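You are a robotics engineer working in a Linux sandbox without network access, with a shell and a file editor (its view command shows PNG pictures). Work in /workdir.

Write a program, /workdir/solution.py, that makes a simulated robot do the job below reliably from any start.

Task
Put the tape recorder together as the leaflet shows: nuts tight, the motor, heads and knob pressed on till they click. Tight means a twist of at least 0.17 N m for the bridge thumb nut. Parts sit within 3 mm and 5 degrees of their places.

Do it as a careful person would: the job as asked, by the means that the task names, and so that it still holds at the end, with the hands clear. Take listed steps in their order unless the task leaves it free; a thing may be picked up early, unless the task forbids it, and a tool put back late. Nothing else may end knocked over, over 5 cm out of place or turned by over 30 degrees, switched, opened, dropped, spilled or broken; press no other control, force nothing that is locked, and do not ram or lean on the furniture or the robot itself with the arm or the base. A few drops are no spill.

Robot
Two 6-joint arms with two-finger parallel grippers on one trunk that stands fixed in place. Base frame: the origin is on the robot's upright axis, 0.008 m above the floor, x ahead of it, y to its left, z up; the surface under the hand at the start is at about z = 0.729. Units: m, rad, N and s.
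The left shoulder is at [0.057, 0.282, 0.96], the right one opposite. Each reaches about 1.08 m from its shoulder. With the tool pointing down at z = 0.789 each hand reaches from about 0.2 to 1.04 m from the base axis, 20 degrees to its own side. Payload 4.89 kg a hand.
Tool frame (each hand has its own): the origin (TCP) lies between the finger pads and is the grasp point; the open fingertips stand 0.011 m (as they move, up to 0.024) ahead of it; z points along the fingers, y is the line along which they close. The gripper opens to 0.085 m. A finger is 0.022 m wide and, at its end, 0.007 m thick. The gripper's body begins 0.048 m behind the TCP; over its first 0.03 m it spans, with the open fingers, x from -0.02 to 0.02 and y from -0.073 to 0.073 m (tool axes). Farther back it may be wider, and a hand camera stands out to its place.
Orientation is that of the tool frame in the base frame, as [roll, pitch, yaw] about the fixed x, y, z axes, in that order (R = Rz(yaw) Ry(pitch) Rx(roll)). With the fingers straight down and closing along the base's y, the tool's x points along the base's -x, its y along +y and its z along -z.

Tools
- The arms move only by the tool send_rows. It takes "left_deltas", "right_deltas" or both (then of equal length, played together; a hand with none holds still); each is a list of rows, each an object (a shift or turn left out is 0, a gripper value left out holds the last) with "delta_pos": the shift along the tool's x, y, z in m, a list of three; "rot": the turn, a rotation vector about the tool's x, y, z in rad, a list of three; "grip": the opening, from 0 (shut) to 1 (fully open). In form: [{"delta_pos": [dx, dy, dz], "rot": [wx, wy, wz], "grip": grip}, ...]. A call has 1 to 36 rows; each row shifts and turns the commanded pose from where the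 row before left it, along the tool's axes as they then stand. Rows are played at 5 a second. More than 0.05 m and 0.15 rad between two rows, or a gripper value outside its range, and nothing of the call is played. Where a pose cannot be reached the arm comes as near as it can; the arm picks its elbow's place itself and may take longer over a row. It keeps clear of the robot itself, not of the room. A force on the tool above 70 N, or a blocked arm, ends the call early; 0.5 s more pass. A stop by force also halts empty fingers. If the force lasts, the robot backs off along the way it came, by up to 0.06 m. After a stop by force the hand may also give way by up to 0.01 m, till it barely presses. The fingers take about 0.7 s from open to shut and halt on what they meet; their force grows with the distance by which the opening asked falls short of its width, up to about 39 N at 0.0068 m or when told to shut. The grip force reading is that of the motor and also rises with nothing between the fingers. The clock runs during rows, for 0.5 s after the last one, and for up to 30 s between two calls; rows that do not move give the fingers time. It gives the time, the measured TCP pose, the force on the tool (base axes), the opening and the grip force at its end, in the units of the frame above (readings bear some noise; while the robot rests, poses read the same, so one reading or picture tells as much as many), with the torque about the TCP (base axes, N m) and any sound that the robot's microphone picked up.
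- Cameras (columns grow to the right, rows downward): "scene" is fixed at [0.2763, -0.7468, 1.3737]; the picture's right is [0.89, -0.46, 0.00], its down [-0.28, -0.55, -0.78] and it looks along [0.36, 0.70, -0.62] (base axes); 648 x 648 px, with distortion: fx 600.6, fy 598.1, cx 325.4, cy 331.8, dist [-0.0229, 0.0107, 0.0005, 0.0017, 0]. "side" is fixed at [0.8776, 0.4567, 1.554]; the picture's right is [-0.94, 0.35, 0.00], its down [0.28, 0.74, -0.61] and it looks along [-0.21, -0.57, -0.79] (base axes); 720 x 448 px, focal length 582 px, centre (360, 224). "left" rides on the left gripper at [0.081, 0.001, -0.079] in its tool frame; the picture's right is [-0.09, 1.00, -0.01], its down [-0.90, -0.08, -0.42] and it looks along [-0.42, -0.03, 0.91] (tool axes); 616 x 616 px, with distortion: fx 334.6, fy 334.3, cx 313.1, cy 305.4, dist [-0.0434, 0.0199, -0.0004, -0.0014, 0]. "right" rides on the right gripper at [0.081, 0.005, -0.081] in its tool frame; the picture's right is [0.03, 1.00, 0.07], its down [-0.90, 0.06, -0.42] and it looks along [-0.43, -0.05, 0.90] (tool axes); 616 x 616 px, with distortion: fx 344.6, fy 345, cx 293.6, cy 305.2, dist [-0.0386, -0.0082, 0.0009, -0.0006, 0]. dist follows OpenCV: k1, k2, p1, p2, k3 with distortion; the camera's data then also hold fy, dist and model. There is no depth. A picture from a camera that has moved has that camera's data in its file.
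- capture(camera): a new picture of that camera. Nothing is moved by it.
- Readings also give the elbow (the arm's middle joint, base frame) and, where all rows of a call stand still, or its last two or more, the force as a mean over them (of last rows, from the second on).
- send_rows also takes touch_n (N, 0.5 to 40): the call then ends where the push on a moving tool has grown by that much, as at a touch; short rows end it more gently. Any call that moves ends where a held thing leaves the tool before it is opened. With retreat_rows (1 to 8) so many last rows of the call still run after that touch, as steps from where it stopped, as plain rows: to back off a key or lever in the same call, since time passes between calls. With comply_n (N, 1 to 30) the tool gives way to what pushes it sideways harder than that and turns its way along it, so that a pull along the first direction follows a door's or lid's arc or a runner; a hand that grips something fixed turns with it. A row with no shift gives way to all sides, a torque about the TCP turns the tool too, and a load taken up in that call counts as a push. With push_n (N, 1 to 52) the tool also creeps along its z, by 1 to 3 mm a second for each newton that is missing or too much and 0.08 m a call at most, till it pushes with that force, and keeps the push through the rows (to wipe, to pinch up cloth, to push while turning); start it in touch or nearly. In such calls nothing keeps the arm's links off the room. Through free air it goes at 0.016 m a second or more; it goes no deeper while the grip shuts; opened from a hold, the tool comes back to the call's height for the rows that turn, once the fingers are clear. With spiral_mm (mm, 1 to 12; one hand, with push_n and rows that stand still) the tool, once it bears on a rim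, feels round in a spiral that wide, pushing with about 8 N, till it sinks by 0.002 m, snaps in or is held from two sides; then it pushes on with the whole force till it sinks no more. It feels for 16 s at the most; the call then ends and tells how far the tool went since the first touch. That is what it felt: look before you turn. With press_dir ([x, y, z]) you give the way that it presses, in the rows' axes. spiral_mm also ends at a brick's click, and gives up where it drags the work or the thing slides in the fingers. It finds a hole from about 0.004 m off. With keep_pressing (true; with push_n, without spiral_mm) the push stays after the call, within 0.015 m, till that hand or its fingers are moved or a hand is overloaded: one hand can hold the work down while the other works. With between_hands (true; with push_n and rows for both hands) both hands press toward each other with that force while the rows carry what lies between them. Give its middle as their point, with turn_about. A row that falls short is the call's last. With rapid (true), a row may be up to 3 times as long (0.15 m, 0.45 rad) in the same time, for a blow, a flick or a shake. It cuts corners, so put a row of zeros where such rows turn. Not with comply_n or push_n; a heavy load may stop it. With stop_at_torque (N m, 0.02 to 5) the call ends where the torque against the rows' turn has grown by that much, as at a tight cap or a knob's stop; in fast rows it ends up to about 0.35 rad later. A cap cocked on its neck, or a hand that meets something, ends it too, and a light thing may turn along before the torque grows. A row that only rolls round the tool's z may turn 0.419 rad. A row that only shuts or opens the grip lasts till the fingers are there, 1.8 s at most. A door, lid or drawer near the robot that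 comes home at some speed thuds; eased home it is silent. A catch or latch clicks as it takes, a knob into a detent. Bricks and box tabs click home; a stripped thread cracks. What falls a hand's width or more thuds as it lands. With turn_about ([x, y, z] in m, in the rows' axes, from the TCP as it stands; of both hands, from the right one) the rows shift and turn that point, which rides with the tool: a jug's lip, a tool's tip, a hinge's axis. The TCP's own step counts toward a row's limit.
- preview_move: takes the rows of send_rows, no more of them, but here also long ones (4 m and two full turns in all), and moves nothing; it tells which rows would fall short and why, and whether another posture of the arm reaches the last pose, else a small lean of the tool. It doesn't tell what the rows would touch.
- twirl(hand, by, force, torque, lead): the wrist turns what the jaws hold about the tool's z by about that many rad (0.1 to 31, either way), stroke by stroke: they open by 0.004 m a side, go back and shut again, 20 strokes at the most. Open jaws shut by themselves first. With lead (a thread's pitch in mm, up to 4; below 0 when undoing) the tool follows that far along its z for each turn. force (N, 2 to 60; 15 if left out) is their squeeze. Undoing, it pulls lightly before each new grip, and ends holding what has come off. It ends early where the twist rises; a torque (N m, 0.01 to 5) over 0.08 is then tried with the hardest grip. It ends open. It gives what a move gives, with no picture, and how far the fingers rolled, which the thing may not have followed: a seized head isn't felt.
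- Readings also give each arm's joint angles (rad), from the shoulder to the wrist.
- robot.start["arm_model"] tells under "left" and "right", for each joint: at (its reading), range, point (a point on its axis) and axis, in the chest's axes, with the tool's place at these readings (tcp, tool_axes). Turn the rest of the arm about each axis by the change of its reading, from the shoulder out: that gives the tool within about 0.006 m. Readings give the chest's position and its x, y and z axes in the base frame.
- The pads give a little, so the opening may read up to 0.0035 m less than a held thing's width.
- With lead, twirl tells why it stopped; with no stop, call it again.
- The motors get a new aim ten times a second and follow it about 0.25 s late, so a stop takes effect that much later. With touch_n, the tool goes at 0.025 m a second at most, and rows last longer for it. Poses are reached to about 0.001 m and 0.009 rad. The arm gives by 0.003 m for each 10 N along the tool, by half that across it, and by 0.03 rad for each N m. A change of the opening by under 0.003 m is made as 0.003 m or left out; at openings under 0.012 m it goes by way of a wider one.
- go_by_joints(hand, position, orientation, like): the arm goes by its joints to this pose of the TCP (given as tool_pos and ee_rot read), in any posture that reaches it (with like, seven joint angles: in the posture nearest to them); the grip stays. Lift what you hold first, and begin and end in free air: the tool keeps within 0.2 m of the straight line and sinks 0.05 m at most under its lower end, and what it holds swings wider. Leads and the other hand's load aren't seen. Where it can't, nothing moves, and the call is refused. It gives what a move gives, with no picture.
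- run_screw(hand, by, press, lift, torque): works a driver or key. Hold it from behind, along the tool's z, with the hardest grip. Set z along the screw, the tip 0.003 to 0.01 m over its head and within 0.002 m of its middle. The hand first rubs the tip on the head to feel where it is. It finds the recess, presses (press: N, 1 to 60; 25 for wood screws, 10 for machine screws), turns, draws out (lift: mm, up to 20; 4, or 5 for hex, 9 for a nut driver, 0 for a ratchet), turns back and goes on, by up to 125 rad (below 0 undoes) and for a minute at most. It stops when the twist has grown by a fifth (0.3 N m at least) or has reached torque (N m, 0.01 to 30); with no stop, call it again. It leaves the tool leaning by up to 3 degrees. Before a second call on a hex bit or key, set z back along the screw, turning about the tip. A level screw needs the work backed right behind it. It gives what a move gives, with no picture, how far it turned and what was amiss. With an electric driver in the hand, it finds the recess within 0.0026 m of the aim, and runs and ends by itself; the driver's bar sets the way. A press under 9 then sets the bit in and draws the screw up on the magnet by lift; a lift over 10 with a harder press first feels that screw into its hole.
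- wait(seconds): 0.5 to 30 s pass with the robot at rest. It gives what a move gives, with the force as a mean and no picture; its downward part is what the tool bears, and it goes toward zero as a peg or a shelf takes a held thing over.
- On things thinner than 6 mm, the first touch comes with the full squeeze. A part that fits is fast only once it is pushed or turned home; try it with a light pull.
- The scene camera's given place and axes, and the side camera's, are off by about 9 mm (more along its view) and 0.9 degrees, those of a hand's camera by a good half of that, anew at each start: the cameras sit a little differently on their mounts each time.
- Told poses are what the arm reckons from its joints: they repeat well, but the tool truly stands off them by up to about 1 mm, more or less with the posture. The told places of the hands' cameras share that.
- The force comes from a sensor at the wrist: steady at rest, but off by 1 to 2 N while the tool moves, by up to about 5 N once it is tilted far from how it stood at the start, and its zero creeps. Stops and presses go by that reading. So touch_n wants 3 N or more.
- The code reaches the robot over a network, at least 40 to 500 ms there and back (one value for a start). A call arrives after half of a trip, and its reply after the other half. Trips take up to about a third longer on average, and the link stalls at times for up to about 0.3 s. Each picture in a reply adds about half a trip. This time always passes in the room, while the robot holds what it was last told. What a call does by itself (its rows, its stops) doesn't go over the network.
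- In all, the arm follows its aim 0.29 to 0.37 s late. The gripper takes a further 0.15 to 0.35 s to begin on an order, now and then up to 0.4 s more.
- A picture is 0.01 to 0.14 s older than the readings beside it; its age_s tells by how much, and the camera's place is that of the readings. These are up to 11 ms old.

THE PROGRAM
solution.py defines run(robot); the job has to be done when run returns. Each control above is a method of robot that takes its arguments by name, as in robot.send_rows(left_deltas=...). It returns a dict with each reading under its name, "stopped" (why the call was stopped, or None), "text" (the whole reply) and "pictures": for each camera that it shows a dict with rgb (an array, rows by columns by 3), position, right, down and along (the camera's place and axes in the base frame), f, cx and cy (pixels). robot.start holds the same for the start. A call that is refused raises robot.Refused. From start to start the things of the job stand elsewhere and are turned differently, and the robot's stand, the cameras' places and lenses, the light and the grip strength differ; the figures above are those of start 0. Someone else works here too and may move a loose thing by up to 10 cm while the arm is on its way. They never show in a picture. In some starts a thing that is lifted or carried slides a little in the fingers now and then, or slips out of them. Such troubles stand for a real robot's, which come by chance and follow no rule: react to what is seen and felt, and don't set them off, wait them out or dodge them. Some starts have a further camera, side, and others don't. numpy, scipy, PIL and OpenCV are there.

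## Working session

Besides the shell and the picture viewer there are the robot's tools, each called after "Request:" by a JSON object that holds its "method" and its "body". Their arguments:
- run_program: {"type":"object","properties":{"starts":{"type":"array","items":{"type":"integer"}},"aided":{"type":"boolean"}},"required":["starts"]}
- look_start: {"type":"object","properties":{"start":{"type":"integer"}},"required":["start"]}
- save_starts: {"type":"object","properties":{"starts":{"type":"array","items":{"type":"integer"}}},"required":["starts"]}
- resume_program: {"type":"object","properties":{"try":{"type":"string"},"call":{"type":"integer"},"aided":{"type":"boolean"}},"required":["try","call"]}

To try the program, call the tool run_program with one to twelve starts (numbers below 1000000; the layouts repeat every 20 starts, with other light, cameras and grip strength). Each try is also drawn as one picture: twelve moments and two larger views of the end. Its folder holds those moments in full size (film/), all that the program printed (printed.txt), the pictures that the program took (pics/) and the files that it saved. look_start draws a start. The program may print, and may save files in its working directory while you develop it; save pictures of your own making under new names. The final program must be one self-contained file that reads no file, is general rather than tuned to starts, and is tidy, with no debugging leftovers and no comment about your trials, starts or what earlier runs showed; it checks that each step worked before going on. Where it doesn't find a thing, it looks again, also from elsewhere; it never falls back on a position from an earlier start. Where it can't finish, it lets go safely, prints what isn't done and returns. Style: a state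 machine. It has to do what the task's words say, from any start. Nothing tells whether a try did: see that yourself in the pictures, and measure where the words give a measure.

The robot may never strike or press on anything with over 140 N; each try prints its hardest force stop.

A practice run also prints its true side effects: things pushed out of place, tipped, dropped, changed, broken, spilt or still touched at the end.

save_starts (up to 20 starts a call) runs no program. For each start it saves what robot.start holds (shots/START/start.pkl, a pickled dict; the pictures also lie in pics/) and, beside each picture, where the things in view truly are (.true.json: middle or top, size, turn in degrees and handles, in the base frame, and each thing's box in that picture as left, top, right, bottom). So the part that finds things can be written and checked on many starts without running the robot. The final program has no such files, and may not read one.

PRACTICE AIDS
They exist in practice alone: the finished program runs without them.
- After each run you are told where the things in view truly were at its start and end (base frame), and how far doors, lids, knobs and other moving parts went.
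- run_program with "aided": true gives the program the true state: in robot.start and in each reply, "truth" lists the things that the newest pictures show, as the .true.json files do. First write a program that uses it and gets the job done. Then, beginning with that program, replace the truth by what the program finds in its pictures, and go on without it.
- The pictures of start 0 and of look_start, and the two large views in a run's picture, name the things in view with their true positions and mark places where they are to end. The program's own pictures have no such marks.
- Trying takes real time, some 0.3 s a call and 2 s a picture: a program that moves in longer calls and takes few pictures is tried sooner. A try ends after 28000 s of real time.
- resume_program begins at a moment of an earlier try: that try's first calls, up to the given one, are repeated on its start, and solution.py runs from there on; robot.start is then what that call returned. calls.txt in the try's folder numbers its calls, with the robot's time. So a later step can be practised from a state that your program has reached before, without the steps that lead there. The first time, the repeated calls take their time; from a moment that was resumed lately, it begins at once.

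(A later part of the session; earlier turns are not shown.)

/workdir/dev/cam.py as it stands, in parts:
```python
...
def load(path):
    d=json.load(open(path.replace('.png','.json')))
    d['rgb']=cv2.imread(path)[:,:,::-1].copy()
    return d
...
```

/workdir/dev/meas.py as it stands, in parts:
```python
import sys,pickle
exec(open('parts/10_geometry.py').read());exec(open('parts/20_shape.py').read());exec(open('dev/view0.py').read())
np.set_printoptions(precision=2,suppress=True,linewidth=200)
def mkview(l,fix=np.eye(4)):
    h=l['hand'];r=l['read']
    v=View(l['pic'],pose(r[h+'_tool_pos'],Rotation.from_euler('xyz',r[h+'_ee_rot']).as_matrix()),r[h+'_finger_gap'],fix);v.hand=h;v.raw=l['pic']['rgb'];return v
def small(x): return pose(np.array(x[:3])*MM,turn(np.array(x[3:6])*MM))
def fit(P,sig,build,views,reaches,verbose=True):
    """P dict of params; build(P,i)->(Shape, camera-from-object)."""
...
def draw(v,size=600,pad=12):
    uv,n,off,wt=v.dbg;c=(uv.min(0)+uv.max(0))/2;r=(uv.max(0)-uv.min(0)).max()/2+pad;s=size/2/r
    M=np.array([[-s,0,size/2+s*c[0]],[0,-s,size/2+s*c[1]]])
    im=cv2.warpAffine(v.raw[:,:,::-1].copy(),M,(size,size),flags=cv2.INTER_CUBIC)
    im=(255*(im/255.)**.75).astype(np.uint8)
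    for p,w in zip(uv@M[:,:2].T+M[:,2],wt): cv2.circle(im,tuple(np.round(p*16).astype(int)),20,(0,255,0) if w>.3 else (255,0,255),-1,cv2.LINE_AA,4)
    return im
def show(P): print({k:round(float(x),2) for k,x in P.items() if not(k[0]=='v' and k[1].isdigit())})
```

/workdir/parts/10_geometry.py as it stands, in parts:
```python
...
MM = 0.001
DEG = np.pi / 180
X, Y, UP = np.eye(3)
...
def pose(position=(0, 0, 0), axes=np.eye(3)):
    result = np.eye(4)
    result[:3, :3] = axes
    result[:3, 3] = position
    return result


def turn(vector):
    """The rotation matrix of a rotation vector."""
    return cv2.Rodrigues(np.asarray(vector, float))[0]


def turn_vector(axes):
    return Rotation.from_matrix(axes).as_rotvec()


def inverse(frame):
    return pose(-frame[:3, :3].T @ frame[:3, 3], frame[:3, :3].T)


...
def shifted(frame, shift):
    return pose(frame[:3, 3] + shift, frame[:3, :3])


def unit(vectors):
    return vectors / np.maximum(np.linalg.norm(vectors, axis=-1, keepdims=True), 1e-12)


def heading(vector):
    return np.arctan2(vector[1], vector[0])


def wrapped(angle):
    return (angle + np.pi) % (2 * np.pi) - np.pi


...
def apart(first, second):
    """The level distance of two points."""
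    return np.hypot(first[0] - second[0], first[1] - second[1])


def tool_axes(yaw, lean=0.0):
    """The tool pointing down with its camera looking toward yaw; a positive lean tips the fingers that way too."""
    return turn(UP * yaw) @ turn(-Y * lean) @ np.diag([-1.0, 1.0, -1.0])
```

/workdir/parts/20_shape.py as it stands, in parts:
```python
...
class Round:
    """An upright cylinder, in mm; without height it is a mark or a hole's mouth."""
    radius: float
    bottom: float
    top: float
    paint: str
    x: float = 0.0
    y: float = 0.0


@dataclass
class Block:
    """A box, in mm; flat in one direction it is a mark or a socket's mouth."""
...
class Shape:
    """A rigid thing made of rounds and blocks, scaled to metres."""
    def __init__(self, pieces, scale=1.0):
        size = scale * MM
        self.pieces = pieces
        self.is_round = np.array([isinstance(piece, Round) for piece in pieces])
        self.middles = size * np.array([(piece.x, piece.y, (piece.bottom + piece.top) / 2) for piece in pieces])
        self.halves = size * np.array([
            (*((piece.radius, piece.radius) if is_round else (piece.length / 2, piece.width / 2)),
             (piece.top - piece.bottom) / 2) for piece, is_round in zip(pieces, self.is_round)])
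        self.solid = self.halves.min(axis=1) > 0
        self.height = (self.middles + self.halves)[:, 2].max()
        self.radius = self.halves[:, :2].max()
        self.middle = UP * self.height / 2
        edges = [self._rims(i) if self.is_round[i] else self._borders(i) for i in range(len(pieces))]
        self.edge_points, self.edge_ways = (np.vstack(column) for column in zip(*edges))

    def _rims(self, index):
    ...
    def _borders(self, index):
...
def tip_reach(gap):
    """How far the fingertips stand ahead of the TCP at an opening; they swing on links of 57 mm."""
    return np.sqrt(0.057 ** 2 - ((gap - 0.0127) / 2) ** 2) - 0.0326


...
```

View /workdir/v/a.png

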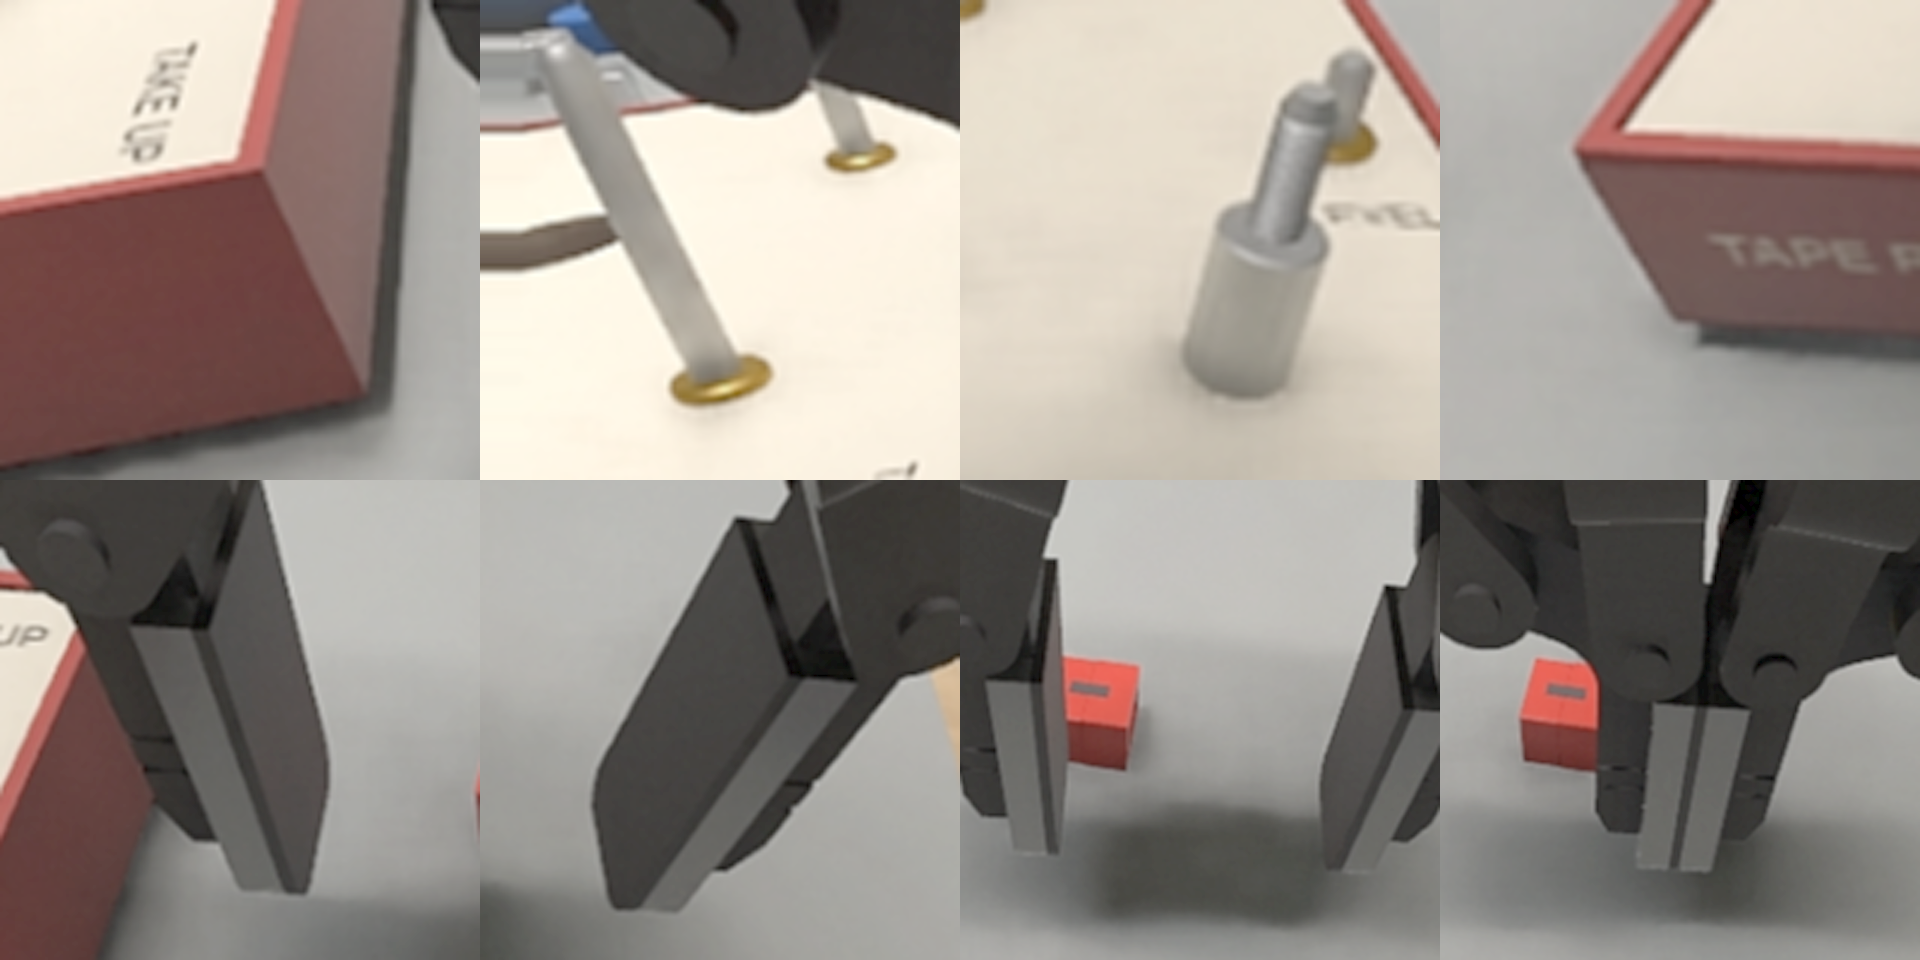

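```bash
cd /workdir && export OMP_NUM_THREADS=1 && python3 - <<'EOF'
s=open('parts/20_shape.py').read()
s=s.replace("""    paint: str
    x: float = 0.0
    y: float = 0.0
""","""    paint: str
    x: float = 0.0
    y: float = 0.0
    outlined: bool = True
""")
s=s.replace("""        edges = [self._rims(i) if self.is_round[i] else self._borders(i) for i in range(len(pieces))]
""","""        edges = [(np.empty((0, 3)), np.empty((0, 3)))]
        edges += [self._rims(i) if self.is_round[i] else self._borders(i)
                  for i, piece in enumerate(pieces) if piece.outlined]
""")
open('parts/20_shape.py','w').write(s)
EOF
cat >> dev/meas.py <<'EOF'
class Pads:
    def __init__(s,gap,dy=0,dz=0,dx=0):
        tip=tip_reach(gap)+dz*MM;p=[];w=[]
        for side in(-1,1):
            y=side*(gap/2+dy*MM)
            for z in np.linspace(-33,-6,10): p.append((-(11+dx)*MM,y,tip+z*MM));w.append(UP)
            for x in np.linspace(-6,6,8): p.append((x*MM,y,tip));w.append(X)
        s.p=np.array(p);s.w=np.array(w)
    def edges(s,eye): return s.p,s.w
    def hides(s,p,e): return np.zeros(len(p),bool)
EOF
cat > dev/m2.py <<'EOF'
exec(open('dev/meas.py').read())
import copy
L=pickle.load(open('runs/003_start0/log.pkl','rb'));L4=pickle.load(open('runs/004_start0/log.pkl','rb'))
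views=[mkview(l) for l in L if l['tag']=='case'];N=len(views)
for l in [L[i] for i in (14,16,18,31,33,39,43,45)]+L4[1:5]:
    v=mkview(l);v.own=True;views.append(v)
G=dict(Ln=232,W=161,H=31.3,dl=225.5,dw=154.5,dz=30.5,sx=-50,sy=42,tx=50,ty=42,hx=-28,hy=-4.3,hr=13.3,ix=-6.3,iy=-11.8,fx=34,fy=-26.2,kx=98,ky=6,lx=-72,ly=-40.3,rx=72,ry=-40.3,cr=6,ch=31,pr=2.9,sh=68.5,ih=46,fh=42,kh=43,kr=2.9,br=5.9,bh=51,tr=3,th=67)
def pieces(p):
    o=[Block(p['Ln'],p['W'],p['H'],p['H'],'red'),Block(p['dl'],p['dw'],p['dz'],p['dz'],'cream'),Round(p['hr'],p['dz'],p['dz'],'red',p['hx'],p['hy'])]
    for s in(-1,1): o+=[Block(3,161,0,p['H'],'red',s*(p['dl']/2+1.5),0,False),Block(232,3,0,p['H'],'red',0,s*(p['dw']/2+1.5),False)]
    for a,h,r,c in(('s','sh','pr','ch'),('t','sh','pr','ch'),('i','ih','pr','ch'),('f','fh','pr','ch'),('k','kh','kr','ch')):
        o+=[Round(p['cr'],p[c],p[c],'brass',p[a+'x'],p[a+'y']),Round(p[r],p[c],p[h],'gray',p[a+'x'],p[a+'y'])]
    for a in 'lr': o+=[Round(p['br'],p['dz'],p['bh'],'gray',p[a+'x'],p[a+'y']),Round(p['tr'],p['bh'],p['th'],'gray',p[a+'x'],p[a+'y'])]
    return o
P=dict(G,x=676,y=-162,z=730,yaw=-93.2,s=92.5,pdy=0,pdz=0,pdx=0)
sig=dict(x=5,y=5,z=5,yaw=2,s=3)
for h,o in(('left',[.5,-2.3,-3,-1,-7.7,2]),('right',[6.4,0,-8,-3,-9.6,10])):
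    for j in range(6): P[h+str(j)]=o[j];sig[h+str(j)]=6 if j<3 else 10
for i in range(N):
    for j in range(6): P['v%d_%d'%(i,j)]=0;sig['v%d_%d'%(i,j)]=.15 if j<3 else .4
cache={}
def build(p,i):
    v=views[i]
    C=v.told@small([p[v.hand+str(j)] for j in range(6)])
    if i>=N: return Pads(v.gap,p['pdy'],p['pdz'],p['pdx']),inverse(C)@v.tool
    key=tuple(p[k] for k in G)+(p['s'],)
    if key not in cache: cache[key]=Shape(pieces(p),p['s']/100)
    C=C@small([p['v%d_%d'%(i,j)] for j in range(6)])
    return cache[key],inverse(C)@pose(np.array([p['x'],p['y'],p['z']])*MM,turn(UP*p['yaw']*DEG))
fit(P,sig,build,views,[8,8,6,6,4,4,4,3,3]);show(P)
sig.update({k:1 for k in G if k not in('lx','rx','dz','sy','ty')})
sig.update(pdy=.3,pdz=.3,pdx=.3)
fit(P,sig,build,views,[3]*6+[2]*12);show(P)
for i,v in enumerate(views[:N]): print(v.hand,v.told[:3,:3]@[P['v%d_%d'%(i,j)] for j in range(3)],v.told[:3,:3]@[P['v%d_%d'%(i,j)] for j in range(3,6)])
for v in views[N:]: o=v.dbg[2];print(v.hand,v.gap,np.array([np.median(o[a:b]) for a,b in((0,5),(5,10),(10,18),(18,23),(23,28),(28,36))]))
pickle.dump(P,open('dev/case_fit.pkl','wb'))
cv2.imwrite('v/a.png',np.hstack([draw(views[i],900) for i in (8,N)]))
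EOF
time python3 dev/m2.py
```

```text
rms 0.46696006724739025 0.7072916428192857
{'Ln': 232.0, 'W': 161.0, 'H': 31.3, 'dl': 225.5, 'dw': 154.5, 'dz': 30.5, 'sx': -50.0, 'sy': 42.0, 'tx': 50.0, 'ty': 42.0, 'hx': -28.0, 'hy': -4.3, 'hr': 13.3, 'ix': -6.3, 'iy': -11.8, 'fx': 34.0, 'fy': -26.2, 'kx': 98.0, 'ky': 6.0, 'lx': -72.0, 'ly': -40.3, 'rx': 72.0, 'ry': -40.3, 'cr': 6.0, 'ch': 31.0, 'pr': 2.9, 'sh': 68.5, 'ih': 46.0, 'fh': 42.0, 'kh': 43.0, 'kr': 2.9, 'br': 5.9, 'bh': 51.0, 'tr': 3.0, 'th': 67.0, 'x': 675.5, 'y': -162.06, 'z': 730.85, 'yaw': -93.24, 's': 92.11, 'pdy': 0.0, 'pdz': 0.0, 'pdx': 0.0, 'left0': 0.45, 'left1': -2.08, 'left2': -2.02, 'left3': -0.74, 'left4': -7.78, 'left5': 2.15, 'right0': 6.38, 'right1': 0.0, 'right2': -6.84, 'right3': -2.02, 'right4': -9.59, 'right5': 10.47}
rms 0.3352654363287093 0.6633153784201177
{'Ln': 232.18, 'W': 161.04, 'H': 31.37, 'dl': 225.77, 'dw': 154.65, 'dz': 30.5, 'sx': -50.16, 'sy': 42.0, 'tx': 50.14, 'ty': 42.0, 'hx': -28.02, 'hy': -4.5, 'hr': 13.39, 'ix': -6.41, 'iy': -12.0, 'fx': 34.05, 'fy': -26.41, 'kx': 98.17, 'ky': 5.64, 'lx': -72.0, 'ly': -40.48, 'rx': 72.0, 'ry': -40.46, 'cr': 6.2, 'ch': 31.49, 'pr': 2.94, 'sh': 68.22, 'ih': 45.77, 'fh': 41.79, 'kh': 42.84, 'kr': 2.95, 'br': 5.8, 'bh': 51.12, 'tr': 2.97, 'th': 66.23, 'x': 675.59, 'y': -162.1, 'z': 730.7, 'yaw': -93.21, 's': 92.23, 'pdy': -0.03, 'pdz': -0.4, 'pdx': -0.41, 'left0': 0.37, 'left1': -2.32, 'left2': -2.44, 'left3': -1.56, 'left4': -7.56, 'left5': 1.67, 'right0': 6.35, 'right1': -0.28, 'right2': -7.22, 'right3': -3.09, 'right4': -9.64, 'right5': 9.97}
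right [-0.05  0.1  -0.13] [0.16 0.11 0.16]
right [-0.03  0.08 -0.  ] [0.27 0.41 0.29]
right [-0.13 -0.05  0.03] [ 0.25  0.41 -0.45]
right [-0.14 -0.    0.31] [ 0.43  0.57 -0.15]
right [-0.03 -0.23 -0.05] [-0.31  0.26  0.37]
right [ 0.03 -0.04 -0.16] [0.06 0.53 0.46]
right [ 0.02 -0.05  0.03] [ 0.06 -0.09 -0.12]
right [ 0.2   0.06 -0.14] [ 0.18 -0.26  0.09]
right [-0.02 -0.23  0.02] [-0.03  0.22 -0.65]
right [ 0.04 -0.01 -0.09] [ 0.04  0.27 -0.06]
left [ 0.11  0.05 -0.02] [ 0.07 -0.13  0.07]
left [-0.03 -0.04  0.01] [0.03 0.15 0.06]
left [ 0.05 -0.14  0.17] [ 0.5   0.18 -0.36]
left [0.03 0.16 0.1 ] [0.01 0.16 0.52]
left [-0.05  0.12 -0.05] [0.15 0.59 0.3 ]
left [-0.05  0.01 -0.15] [ 0.08  0.24 -0.16]
left [ 0.09  0.1  -0.03] [ 0.25 -0.06  0.09]
left [-0.11 -0.06  0.07] [ 0.32  0.14 -0.53]
left [0.07 0.16 0.08] [0.05 0.06 0.22]
right 0.0851 [-0.19 -0.19 -0.44  0.11  0.07  0.02]
right 0.0851 [-0.92 -0.75 -0.27 -0.22 -0.2  -0.5 ]
right 0.0851 [ 0.38  0.46  0.32 -0.25 -0.07 -0.16]
left 0.0851 [-0.26 -0.29 -0.72 -0.33 -0.32 -0.28]
left 0.0851 [0.99 0.99 0.5  0.08 0.11 0.3 ]
left 0.0851 [-0.05  0.23  0.12  0.03 -0.06 -0.05]
left 0.0851 [0.69 0.75 0.96 0.15 0.32 0.29]
left 0.0851 [-0.52 -0.58 -0.36 -0.3  -0.23 -0.84]
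right 0.0851 [ 0.2   0.22  0.07  0.1   0.02 -0.16]
right 0.0644 [-0.14 -0.14 -0.27  0.83  0.57  0.69]
right 0.0425 [-0.26 -0.16 -0.66  0.39  0.55  0.72]
right 0.0252 [ 0.37  0.4   0.13 -0.29 -0.59 -0.13]
real	0m15.855s
user	0m15.042s
sys	0m0.309s
```

```bash
cd /workdir && export OMP_NUM_THREADS=1 && cat > dev/m3.py <<'EOF'
exec(open('dev/meas.py').read())
L=pickle.load(open('runs/003_start0/log.pkl','rb'));L4=pickle.load(open('runs/004_start0/log.pkl','rb'))
C=pickle.load(open('dev/case_fit.pkl','rb'));S=.923
fix={h:small([C[h+str(j)] for j in range(6)]) for h in('left','right')}
ims=[]
def go(name,ls,G,pieces,pos,yaw=0,tilt=0,fixed=(),free=()):
    views=[mkview(l,fix[l['hand']]) for l in ls]
    P=dict(G,x=pos[0],y=pos[1],z=pos[2] if len(pos)>2 else 729.2,yaw=yaw,tilt=tilt);sig=dict(x=2,y=2,z=.2,yaw=2)
    for k in free: sig[k]=1
    def build(p,i):
        return Shape(pieces(p),S),inverse(views[i].frame)@pose(np.array([p['x'],p['y'],p['z']])*MM,turn(UP*p['yaw']*DEG)@turn(X*p['tilt']*DEG))
    fit(P,sig,build,views,[6,6,4,4],False)
    sig.update({k:1 for k in G if k not in fixed})
    fit(P,sig,build,views,[6,6,5,4,4,3,3,2,2,2],False);print(name,end=' ');show(P)
    ims.extend(draw(v,320) for v in (views[0],views[-1]))
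    return views
T=lambda t:[l for l in L if l['tag']==t]
go('knob',T('knob'),dict(r=10.5,h=15,r2=8,h2=17),lambda p:[Round(p['r'],0,p['h'],''),Round(p['r2'],p['h2'],p['h2'],'')],(766,-435))
go('idler',L4[1:3]+[L[18]],dict(r=15,h=12,r2=11,r3=4,r4=3.2),lambda p:[Round(p['r'],0,p['h'],''),Round(p['r2'],p['h'],p['h'],''),Round(p['r4'],11.3,11.3,'')],(606,-342),fixed=['h'])
go('pinch',T('pinch'),dict(r=9.2,h=13,r2=6,r3=3.7),lambda p:[Round(p['r'],0,p['h'],''),Round(p['r2'],p['h'],p['h'],''),Round(p['r3'],p['h'],p['h'],'')],(497,-397))
go('nut',T('nut'),dict(r=10.7,h=15,b=4,r2=6.5,r3=3.4),lambda p:[Round(p['r'],p['b'],p['h'],''),Round(p['r2'],0,p['b'],''),Round(p['r3'],p['h'],p['h'],'')],(520,-230))
go('guide',T('guide'),dict(r=6.5,h=14,b=2,r2=5.7,r3=3.6),lambda p:[Round(p['r'],0,p['b'],''),Round(p['r2'],p['b'],p['h']-p['b'],''),Round(p['r'],p['h']-p['b'],p['h'],''),Round(p['r3'],p['h'],p['h'],'')],(486,-158))
go('fly',T('fly'),dict(r=27,h=13,r2=3,h2=40),lambda p:[Round(p['r'],0,p['h'],''),Round(p['r2'],p['h'],p['h2'],'')],(513,63))
go('platter',T('platter'),dict(r=20,h=12,r2=9,h2=18,r3=3.5),lambda p:[Round(p['r'],0,p['h'],''),Round(p['r2'],p['h'],p['h2'],''),Round(p['r3'],p['h2'],p['h2'],'')],(591,211))
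go('empty',T('empty'),dict(r=29,h=12,b=1.5,r3=3.7),lambda p:[Round(p['r'],0,p['b'],''),Round(p['r'],p['h']-p['b'],p['h'],''),Round(p['r3'],p['h'],p['h'],'')],(615,19))
go('full',T('full'),dict(r=29,h=12,b=1.5,r3=3.7,r2=27),lambda p:[Round(p['r'],0,p['b'],''),Round(p['r2'],p['b'],p['h']-p['b'],''),Round(p['r'],p['h']-p['b'],p['h'],''),Round(p['r3'],p['h'],p['h'],'')],(804,-7))
a=turn(UP*108*DEG)@turn(X*82*DEG)@UP
go('motor',T('motor'),dict(r=13,h=23,r2=16,h2=25,r3=7,h3=39),lambda p:[Round(p['r'],0,p['h'],''),Round(p['r2'],p['h'],p['h2'],''),Round(p['r3'],p['h2'],p['h3'],'')],np.array([673,205,743.5])-a*18,108,82,free=['z','tilt'])
R=turn(UP*160*DEG)@turn(X*90*DEG)
hd=lambda p:[Block(p['l'],p['w'],0,p['h'],''),Block(p['ml'],0,p['m0'],p['m1'],'',0,p['w']/2),Block(p['sl'],p['sw'],0,0,'')]
go('erase',T('erase'),dict(l=17,w=13,h=17,ml=3,m0=4.5,m1=12.5,sl=12,sw=8),hd,np.array([812,-319,735.2])-R@UP*7.85,160,90)
R=turn(UP*173*DEG)@turn(X*90*DEG)
go('erase',L4[1:3]+L4[:1],dict(l=17,w=13,h=17,ml=3,m0=4.5,m1=12.5,sl=12,sw=8),hd,np.array([733,-331,735.2])-R@UP*7.85,173,90)
def br(p):
    t=p['t'];o=[Block(p['l'],p['w'],0,t,'')]
    for k in 'abc': o.append(Round(p['hr' if k!='c' else 'cr'],t,t,'',p[k+'x'],p[k+'y']))
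    for k in 'def': o.append(Round(p['pr'],t,p['ph'],'',p[k+'x'],p[k+'y']))
    for k in 'gi': o.append(Block(p['bl'],p['bw'],t,p['bh'],'',p[k+'x'],p[k+'y']))
    return o
v=go('bridge',T('bridge')+T('full')+[L[39]],dict(l=168,w=42,t=4,hr=3.7,cr=4.5,ax=-72,ay=0,bx=72,by=0,cx=34,cy=14,dx=-54,dy=14,ex=57,ey=14,fx=34,fy=1.5,pr=2.9,ph=18,gx=-29,gy=10,ix=0,iy=10,bl=9,bw=5,bh=11),br,(794,110),4)
ims=ims[:-2]
cv2.imwrite('v/a.png',np.vstack([np.hstack(ims[k*6:k*6+6]) for k in range(4)]+[np.hstack([draw(x,960)[300:660] for x in v[:2]])]))
EOF
time python3 dev/m3.py
```

```text
knob {'r': 9.92, 'h': 15.72, 'r2': 9.68, 'h2': 16.15, 'x': 764.66, 'y': -437.77, 'z': 729.21, 'yaw': -0.0, 'tilt': 0.0}
idler {'r': 15.03, 'h': 12.0, 'r2': 10.79, 'r3': 4.0, 'r4': 3.2, 'x': 606.05, 'y': -342.72, 'z': 728.39, 'yaw': -0.0, 'tilt': 0.0}Traceback (most recent call last):
  File "/workdir/dev/m3.py", line 19, in <module>
    go('idler',L4[1:3]+[L[18]],dict(r=15,h=12,r2=11,r3=4,r4=3.2),lambda p:[Round(p['r'],0,p['h'],''),Round(p['r2'],p['h'],p['h'],''),Round(p['r4'],11.3,11.3,'')],(606,-342),fixed=['h'])
    ~~^^^^^^^^^^^^^^^^^^^^^^^^^^^^^^^^^^^^^^^^^^^^^^^^^^^^^^^^^^^^^^^^^^^^^^^^^^^^^^^^^^^^^^^^^^^^^^^^^^^^^^^^^^^^^^^^^^^^^^^^^^^^^^^^^^^^^^^^^^^^^^^^^^^^^^^^^^^^^^^^^^^^^^^^^^^^^^^^^^^
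  File "/workdir/dev/m3.py", line 15, in go
    ims.extend(draw(v,320) for v in (views[0],views[-1]))
    ~~~~~~~~~~^^^^^^^^^^^^^^^^^^^^^^^^^^^^^^^^^^^^^^^^^^^
  File "/workdir/dev/m3.py", line 15, in <genexpr>
    ims.extend(draw(v,320) for v in (views[0],views[-1]))
               ~~~~^^^^^^^
  File "<string>", line 37, in draw
AttributeError: 'View' object has no attribute 'dbg'

real	0m1.261s
user	0m0.735s
sys	0m0.274s
```

View /workdir/v/a.png

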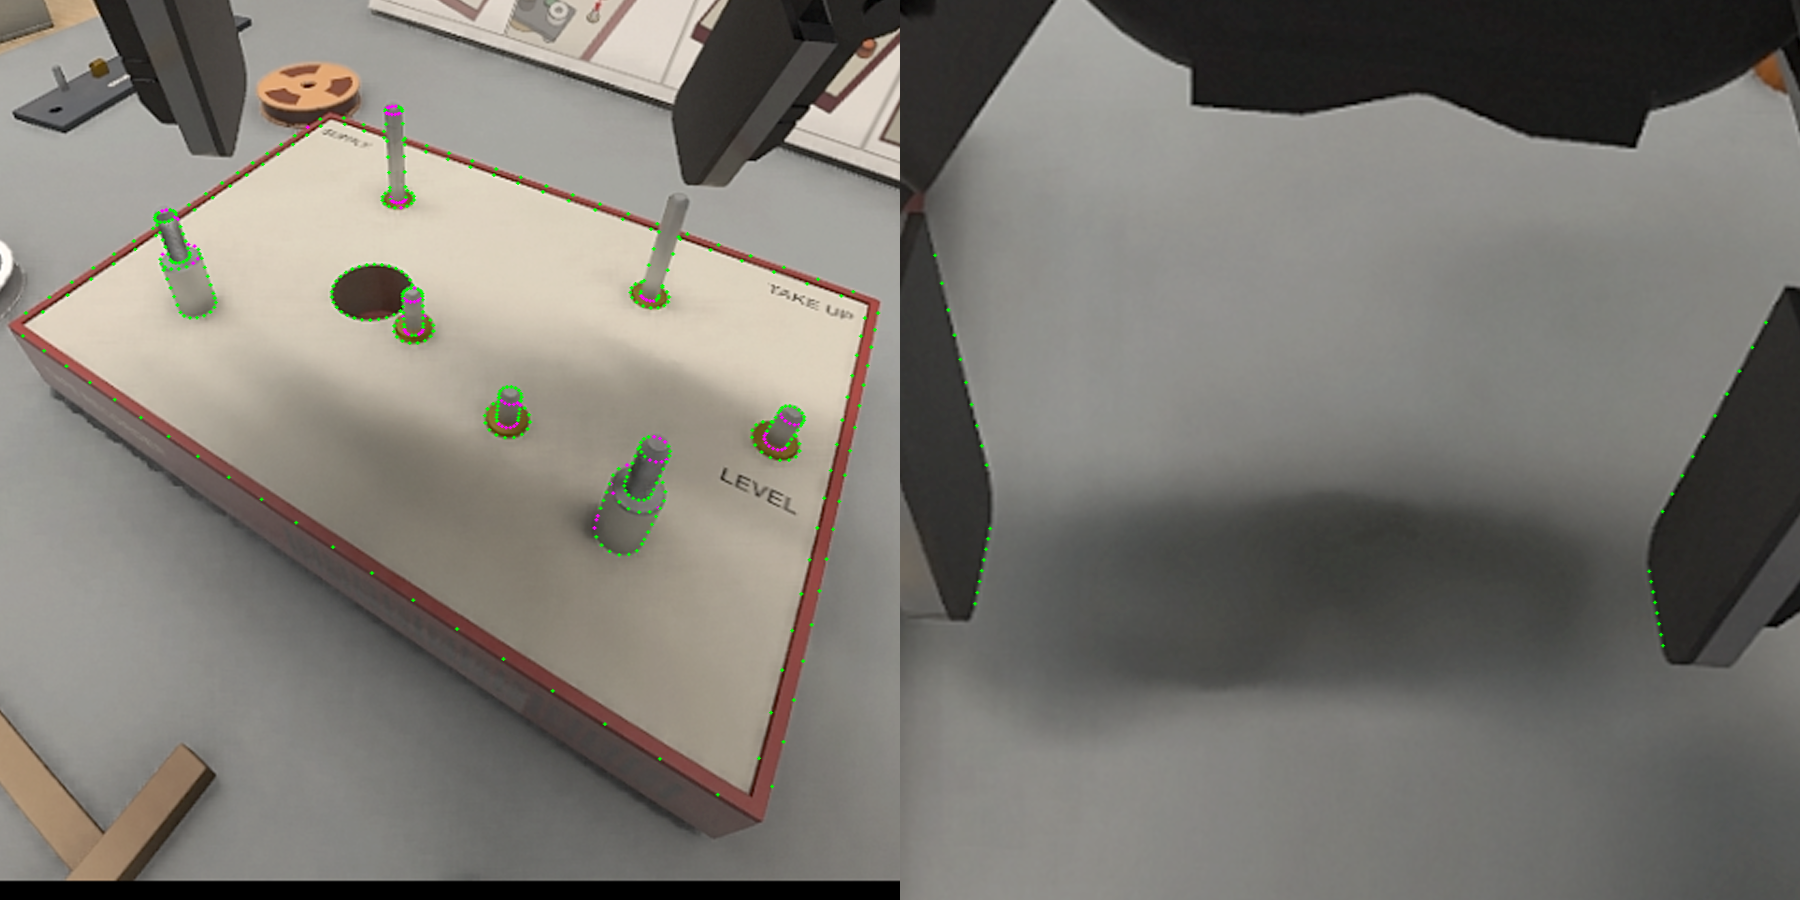

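```bash
cd /workdir && export OMP_NUM_THREADS=1 && sed -i "s/L4\[1:3\]+\[L\[18\]\]/L4[1:3]/" dev/m3.py && python3 dev/m3.py && python3 -c "
import cv2
im=cv2.imread('v/a.png');cv2.imwrite('v/a.png',cv2.resize(im,None,fx=.8,fy=.8,interpolation=cv2.INTER_AREA))"
```

```text
knob {'r': 9.92, 'h': 15.72, 'r2': 9.68, 'h2': 16.15, 'x': 764.66, 'y': -437.77, 'z': 729.21, 'yaw': -0.0, 'tilt': 0.0}
idler {'r': 15.03, 'h': 12.0, 'r2': 10.79, 'r3': 4.0, 'r4': 3.2, 'x': 606.05, 'y': -342.72, 'z': 728.39, 'yaw': -0.0, 'tilt': 0.0}
pinch {'r': 9.23, 'h': 12.58, 'r2': 5.71, 'r3': 3.65, 'x': 497.34, 'y': -397.26, 'z': 729.47, 'yaw': -0.0, 'tilt': 0.0}
nut {'r': 10.44, 'h': 14.92, 'b': 4.84, 'r2': 6.81, 'r3': 3.31, 'x': 520.08, 'y': -230.07, 'z': 728.87, 'yaw': -0.0, 'tilt': 0.0}
guide {'r': 6.43, 'h': 13.76, 'b': 1.83, 'r2': 5.49, 'r3': 3.65, 'x': 486.1, 'y': -158.25, 'z': 728.85, 'yaw': -0.0, 'tilt': 0.0}
fly {'r': 26.65, 'h': 13.82, 'r2': 2.9, 'h2': 39.97, 'x': 513.78, 'y': 62.43, 'z': 729.34, 'yaw': -0.0, 'tilt': 0.0}
platter {'r': 19.65, 'h': 12.18, 'r2': 8.6, 'h2': 18.31, 'r3': 3.12, 'x': 591.4, 'y': 210.41, 'z': 729.21, 'yaw': -0.0, 'tilt': 0.0}
empty {'r': 29.04, 'h': 10.86, 'b': 0.32, 'r3': 3.32, 'x': 615.15, 'y': 18.63, 'z': 729.58, 'yaw': -0.0, 'tilt': 0.0}
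full {'r': 28.67, 'h': 11.85, 'b': 1.55, 'r3': 3.92, 'r2': 28.32, 'x': 804.23, 'y': -7.06, 'z': 729.33, 'yaw': -0.0, 'tilt': 0.0}
motor {'r': 13.43, 'h': 21.97, 'r2': 16.1, 'h2': 25.43, 'r3': 6.96, 'h3': 39.54, 'x': 655.47, 'y': 199.25, 'z': 741.26, 'yaw': 107.9, 'tilt': 81.1}
erase {'l': 16.92, 'w': 12.8, 'h': 17.09, 'ml': 3.03, 'm0': 4.89, 'm1': 13.08, 'sl': 12.0, 'sw': 8.14, 'x': 808.95, 'y': -326.25, 'z': 735.01, 'yaw': 159.26, 'tilt': 90.0}
erase {'l': 17.03, 'w': 12.97, 'h': 16.91, 'ml': 3.13, 'm0': 5.13, 'm1': 13.11, 'sl': 11.23, 'sw': 8.0, 'x': 731.79, 'y': -339.24, 'z': 734.98, 'yaw': 173.15, 'tilt': 90.0}
bridge {'l': 167.61, 'w': 41.99, 't': 4.27, 'hr': 3.54, 'cr': 3.89, 'ax': -72.01, 'ay': -1.61, 'bx': 72.07, 'by': -1.77, 'cx': 34.2, 'cy': 12.18, 'dx': -52.25, 'dy': 13.13, 'ex': 55.67, 'ey': 13.03, 'fx': 33.77, 'fy': -0.93, 'pr': 1.74, 'ph': 19.59, 'gx': -27.77, 'gy': 8.61, 'ix': 0.11, 'iy': 8.35, 'bl': 8.75, 'bw': 4.02, 'bh': 11.61, 'x': 794.45, 'y': 108.98, 'z': 729.7, 'yaw': 3.85, 'tilt': 0.0}
```

View /workdir/v/a.png

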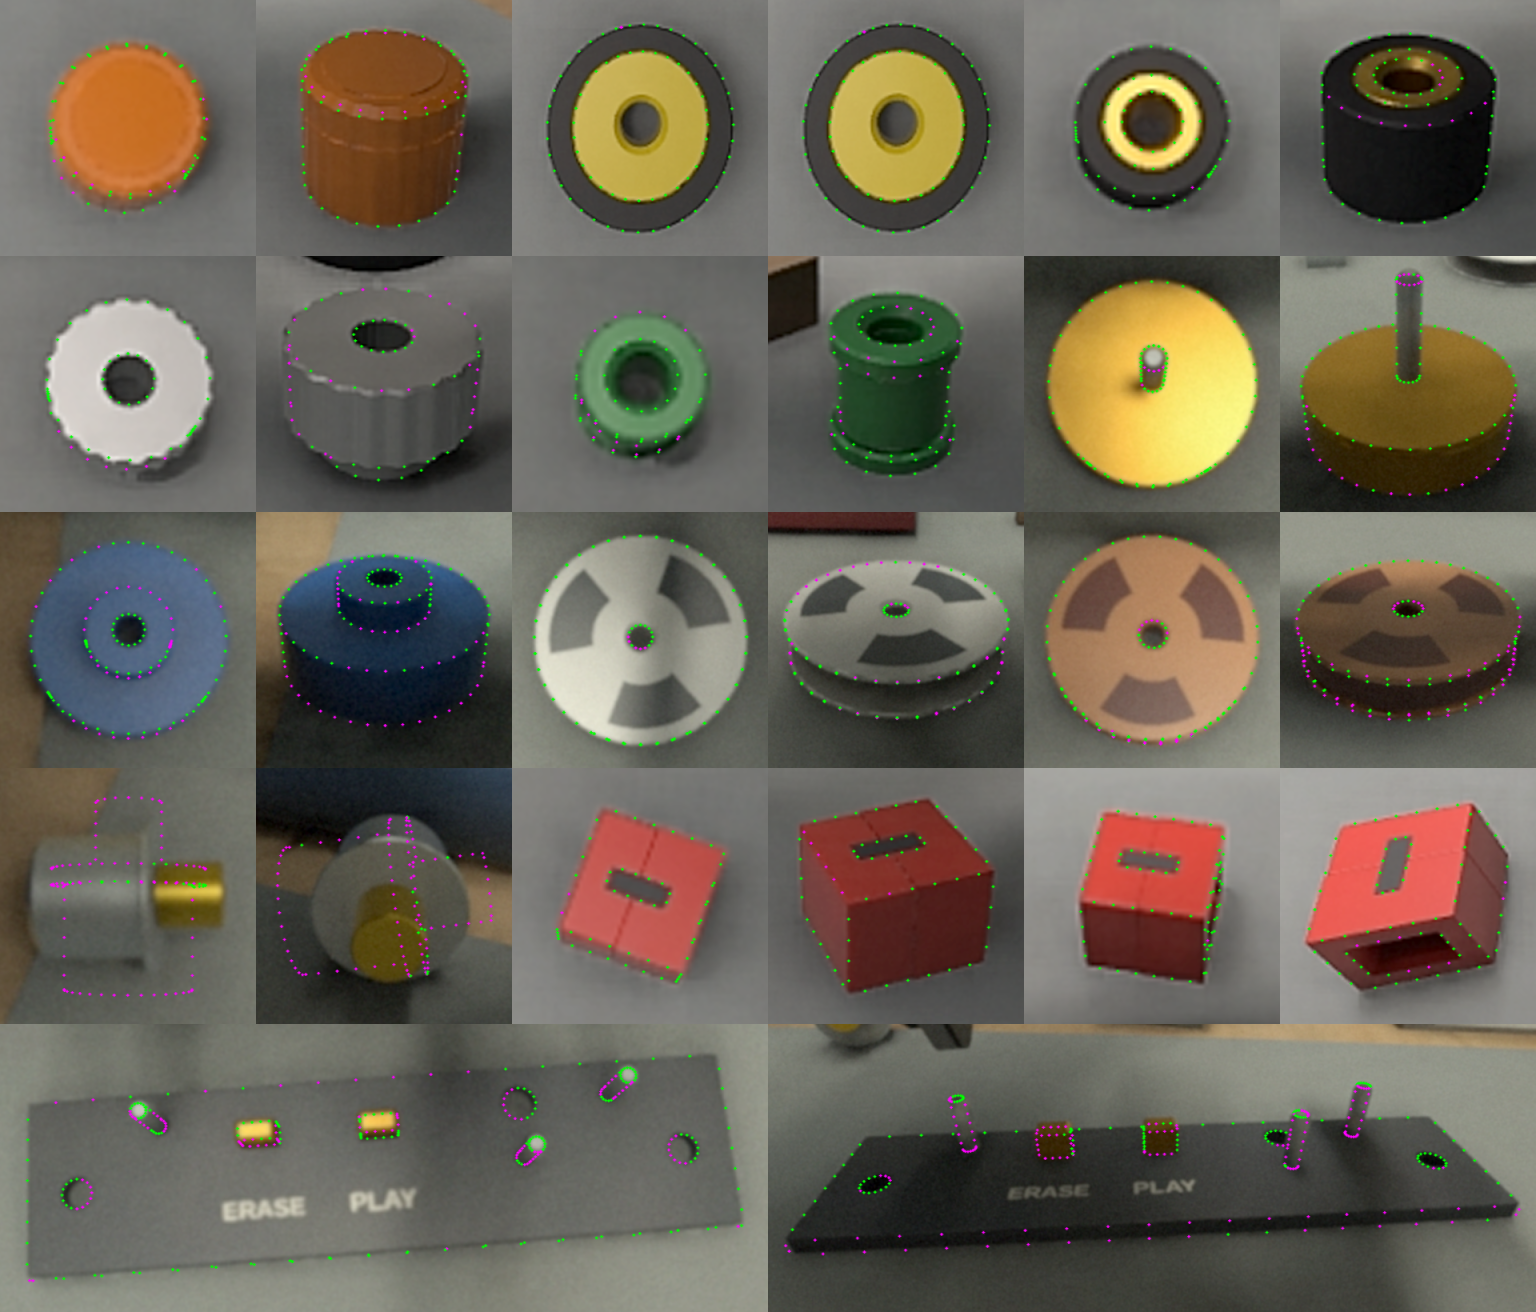

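```bash
cd /workdir && export OMP_NUM_THREADS=1 && sed -i "s/a=turn(UP\*108\*DEG)/a=turn(UP*18*DEG)/; s/-a\*18,108,82/-a*18,18,82/" dev/m3.py && python3 dev/m3.py | grep motor
cat > parts/40_arm.py <<'EOF'

# -------------------------------------------------------------------------------------------------------------- arms

ROW_STEP, ROW_TURN, ROWS_PER_CALL = 0.045, 0.14, 36
FULL_GAP = 0.085


class Arm:
    """One arm with its gripper and camera. It keeps track of the commanded pose, on which the rows build."""

    def __init__(self, robot, side):
        self.robot, self.side = robot, side
        self.sign = 1 if side == 'left' else -1
        self.camera_fix = np.eye(4)
        self.load = None
        self.read(robot.start)
        self.aim = self.tool.copy()
        model = robot.start['arm_model'][side]
        points = np.array(model['point']) + robot.start['chest position']
        across = np.array(model['axis'][1])
        self.base = points[0]
        self.upper_arm, self.forearm = (np.linalg.norm(np.cross(points[b] - points[a], across))
                                        for a, b in ((1, 3), (3, 4)))
        self.side_step = (points[6] - points[0]) @ across
        self.wrist_step = abs((points[6] - points[5]) @ model['axis'][5])
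        self.hand_length = abs((np.array(model['tcp']) - model['point'][5]) @ model['axis'][6])

    def read(self, reply):
        def reading(name):
            return reply[f'{self.side}_{name}']
        self.tool = pose(reading('tool_pos'), Rotation.from_euler('xyz', reading('ee_rot')).as_matrix())
        self.force, self.torque = np.array(reading('ft_force')), np.array(reading('wrist_torque'))
        self.gap, self.stopped, self.text = reading('finger_gap'), reply['stopped'], reply['text']

    def posture(self, tool):
        """The arm's heading and the places of its wrist joints for a tool pose."""
        outer = tool[:3, 3] - self.hand_length * tool[:3, 2]
        way = heading(outer - self.base) - np.arcsin(self.side_step / max(apart(outer, self.base), 0.2))
        across = np.array([-np.sin(way), np.cos(way), 0])
        middle = outer + self.wrist_step * unit(np.cross(across, tool[:3, 2]))
        return way, outer, middle, middle - self.side_step * across

    def roll(self, tool):
        """The hand's turn against the arm's heading, which the last joint has to make."""
        return wrapped(heading(tool[:3, 1]) - np.pi / 2 - self.posture(tool)[0])

    def strain(self, tool):
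        """Zero for an easy pose, one at the end of the arm's reach or of its wrist's turn."""
        stretch = np.linalg.norm(self.posture(tool)[3] - self.base)
        far = (stretch - (self.upper_arm + self.forearm - 0.046)) / 0.04
        return max(0.0, far, (0.26 - stretch) / 0.08, (abs(self.roll(tool)) - 120 * DEG) / (40 * DEG))

    def route(self, start, goal, step=ROW_STEP):
        """Poses, a row apart, on the straight way; the hand turns the way round that its last joint allows."""
        spin = self.roll(goal) + self.posture(goal)[0] - self.roll(start) - self.posture(start)[0]
        tilt = turn_vector((turn(UP * spin) @ start[:3, :3]).T @ goal[:3, :3])
        shift = goal[:3, 3] - start[:3, 3]
        count = int(np.ceil(max(np.linalg.norm(shift) / step, np.hypot(spin, np.linalg.norm(tilt)) / ROW_TURN, 1)))
        return [pose(start[:3, 3] + shift * part, turn(UP * spin * part) @ start[:3, :3] @ turn(tilt * part))
                for part in np.arange(1, count + 1) / count]

    @staticmethod
    def rows(poses):
        steps = [inverse(before) @ after for before, after in zip(poses, poses[1:])]
        return [{'delta_pos': step[:3, 3].tolist(), 'rot': turn_vector(step[:3, :3]).tolist()} for step in steps]

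    def send(self, rows, **options):
        self.read(self.robot.send_rows(**{f'{self.side}_deltas': rows}, **options))

    def move(self, *goals, step=ROW_STEP, gap=None, **options):
        """Goes through the goals on straight lines and tells whether it got there without a stop."""
        poses = [self.aim]
        for goal in goals:
            poses += self.route(poses[-1], goal, step)
        for first in range(0, len(poses) - 1, ROWS_PER_CALL):
            stretch = poses[first:first + ROWS_PER_CALL + 1]
            rows = self.rows(stretch)
            if gap is not None:
                rows[0]['grip'] = float(np.clip(gap / FULL_GAP, 0, 1))
            self.send(rows, **options)
            if self.stopped:
                self.aim = self._halted_aim(stretch)
                return False
            self.aim = stretch[-1]
        return True

    def _halted_aim(self, poses):
        """After a stop the commanded pose lies on the way, as far along as the tool got."""
        places = np.array([frame[:3, 3] for frame in poses])
        legs = np.diff(places, axis=0)
        parts = ((self.tool[:3, 3] - places[:-1]) * legs).sum(axis=1) / np.maximum((legs ** 2).sum(axis=1), 1e-12)
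        nearest = places[:-1] + legs * np.clip(parts, 0, 1)[:, None]
        leg = np.linalg.norm(nearest - self.tool[:3, 3], axis=1).argmin()
        turning = np.linalg.norm(turn_vector(poses[leg][:3, :3].T @ poses[leg + 1][:3, :3])) > 0.005
        return pose(nearest[leg], (self.tool if turning else poses[leg])[:3, :3])

    def grip(self, gap):
        self.send([{'grip': float(np.clip(gap / FULL_GAP, 0, 1))}])

    def rest(self, seconds=0.5):
        self.read(self.robot.wait(seconds=seconds))

    def look(self):
        self.rest()
        return View(self.robot.capture(camera=self.side)['pictures'][self.side], self)

EOF
cat > dev/rec.py <<'EOF'


class Recorder:
    def __init__(self, robot):
        self._robot = robot
        self.start = robot.start
        self.Refused = robot.Refused
        self._file = open('log.pkl', 'wb')
        self._save('start', {}, robot.start)

    def _save(self, name, kwargs, reply):
        import pickle
        reply = dict(reply)
        if 'pictures' in reply:
            reply['pictures'] = {k: dict(p, rgb=cv2.imencode('.png', np.ascontiguousarray(p['rgb']))[1])
                                 for k, p in reply['pictures'].items() if k in ('left', 'right')}
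        pickle.dump((name, kwargs, reply), self._file)
        self._file.flush()
        self.count = getattr(self, 'count', -1) + 1
        if 'time' in reply:
            self.time = reply['time']
        if reply.get('truth'):
            self.truth = reply['truth']

    def __getattr__(self, name):
        if name in ('count', 'truth', 'time'):
            raise AttributeError(name)
        def call(**kwargs):
            try:
                reply = getattr(self._robot, name)(**kwargs)
            except self._robot.Refused as error:
                self._save(name, kwargs, {'refused': str(error)})
                raise
            self._save(name, kwargs, reply)
            return reply
        return call
EOF
cat parts/10_geometry.py parts/20_shape.py parts/40_arm.py dev/rec.py > solution.py; cat >> solution.py <<'EOF'
def View(p,a): return None
def run(robot):
    robot=Recorder(robot)
    arms=[Arm(robot,s) for s in('left','right')]
    t=[t for t in robot.start['truth'] if 'case' in t['name']][0]
    c=np.array(t['centre']);c[2]=t['foot_top_z'][0]
    park=lambda a:pose((.5,a.sign*.55,c[2]+.3),tool_axes(0))
    errs=[]
    def go(a,T):
        if a.strain(T)>1: print('skip',a.side,T[:3,3]);return
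        a.move(T);a.look();errs.append(np.r_[(a.tool-T)[:3,3],turn_vector(a.tool[:3,:3]@T[:3,:3].T)]*1000)
    arms[1].move(park(arms[1]))
    for a in arms:
        s=a.sign
        go(a,pose((.62,s*.15,.737+.34),tool_axes(0)))
        for yaw,lean,d in ((-70,0,.12),(70,0,.12),(0,25,.15)):
            R=tool_axes(yaw*DEG+heading(c-a.base),lean*DEG)
            T=pose(c+UP*.03-R@[-.02,0,d],R)
            while a.strain(T)>.8: T=shifted(T,-.01*unit((T[:3,3]-a.base)*[1,1,0]))
            go(a,T)
        for dx,dy,h in((-.17,.09,.19),(-.17,.29,.19),(0,.29,.24),(.1,.25,.3)):
            T=pose(c+[dx,s*dy,h],tool_axes(0))
            while a.strain(T)>.8: T=shifted(T,-.01*unit((T[:3,3]-a.base)*[1,1,0]))
            go(a,T)
        a.move(park(a))
    print(np.round(np.abs(errs).max(0),1),np.round(np.std(errs,0),2))
EOF
```

```text
motor {'r': 12.93, 'h': 21.97, 'r2': 15.61, 'h2': 23.77, 'r3': 6.72, 'h3': 37.48, 'x': 667.7, 'y': 220.29, 'z': 741.25, 'yaw': 18.01, 'tilt': 82.46}
```

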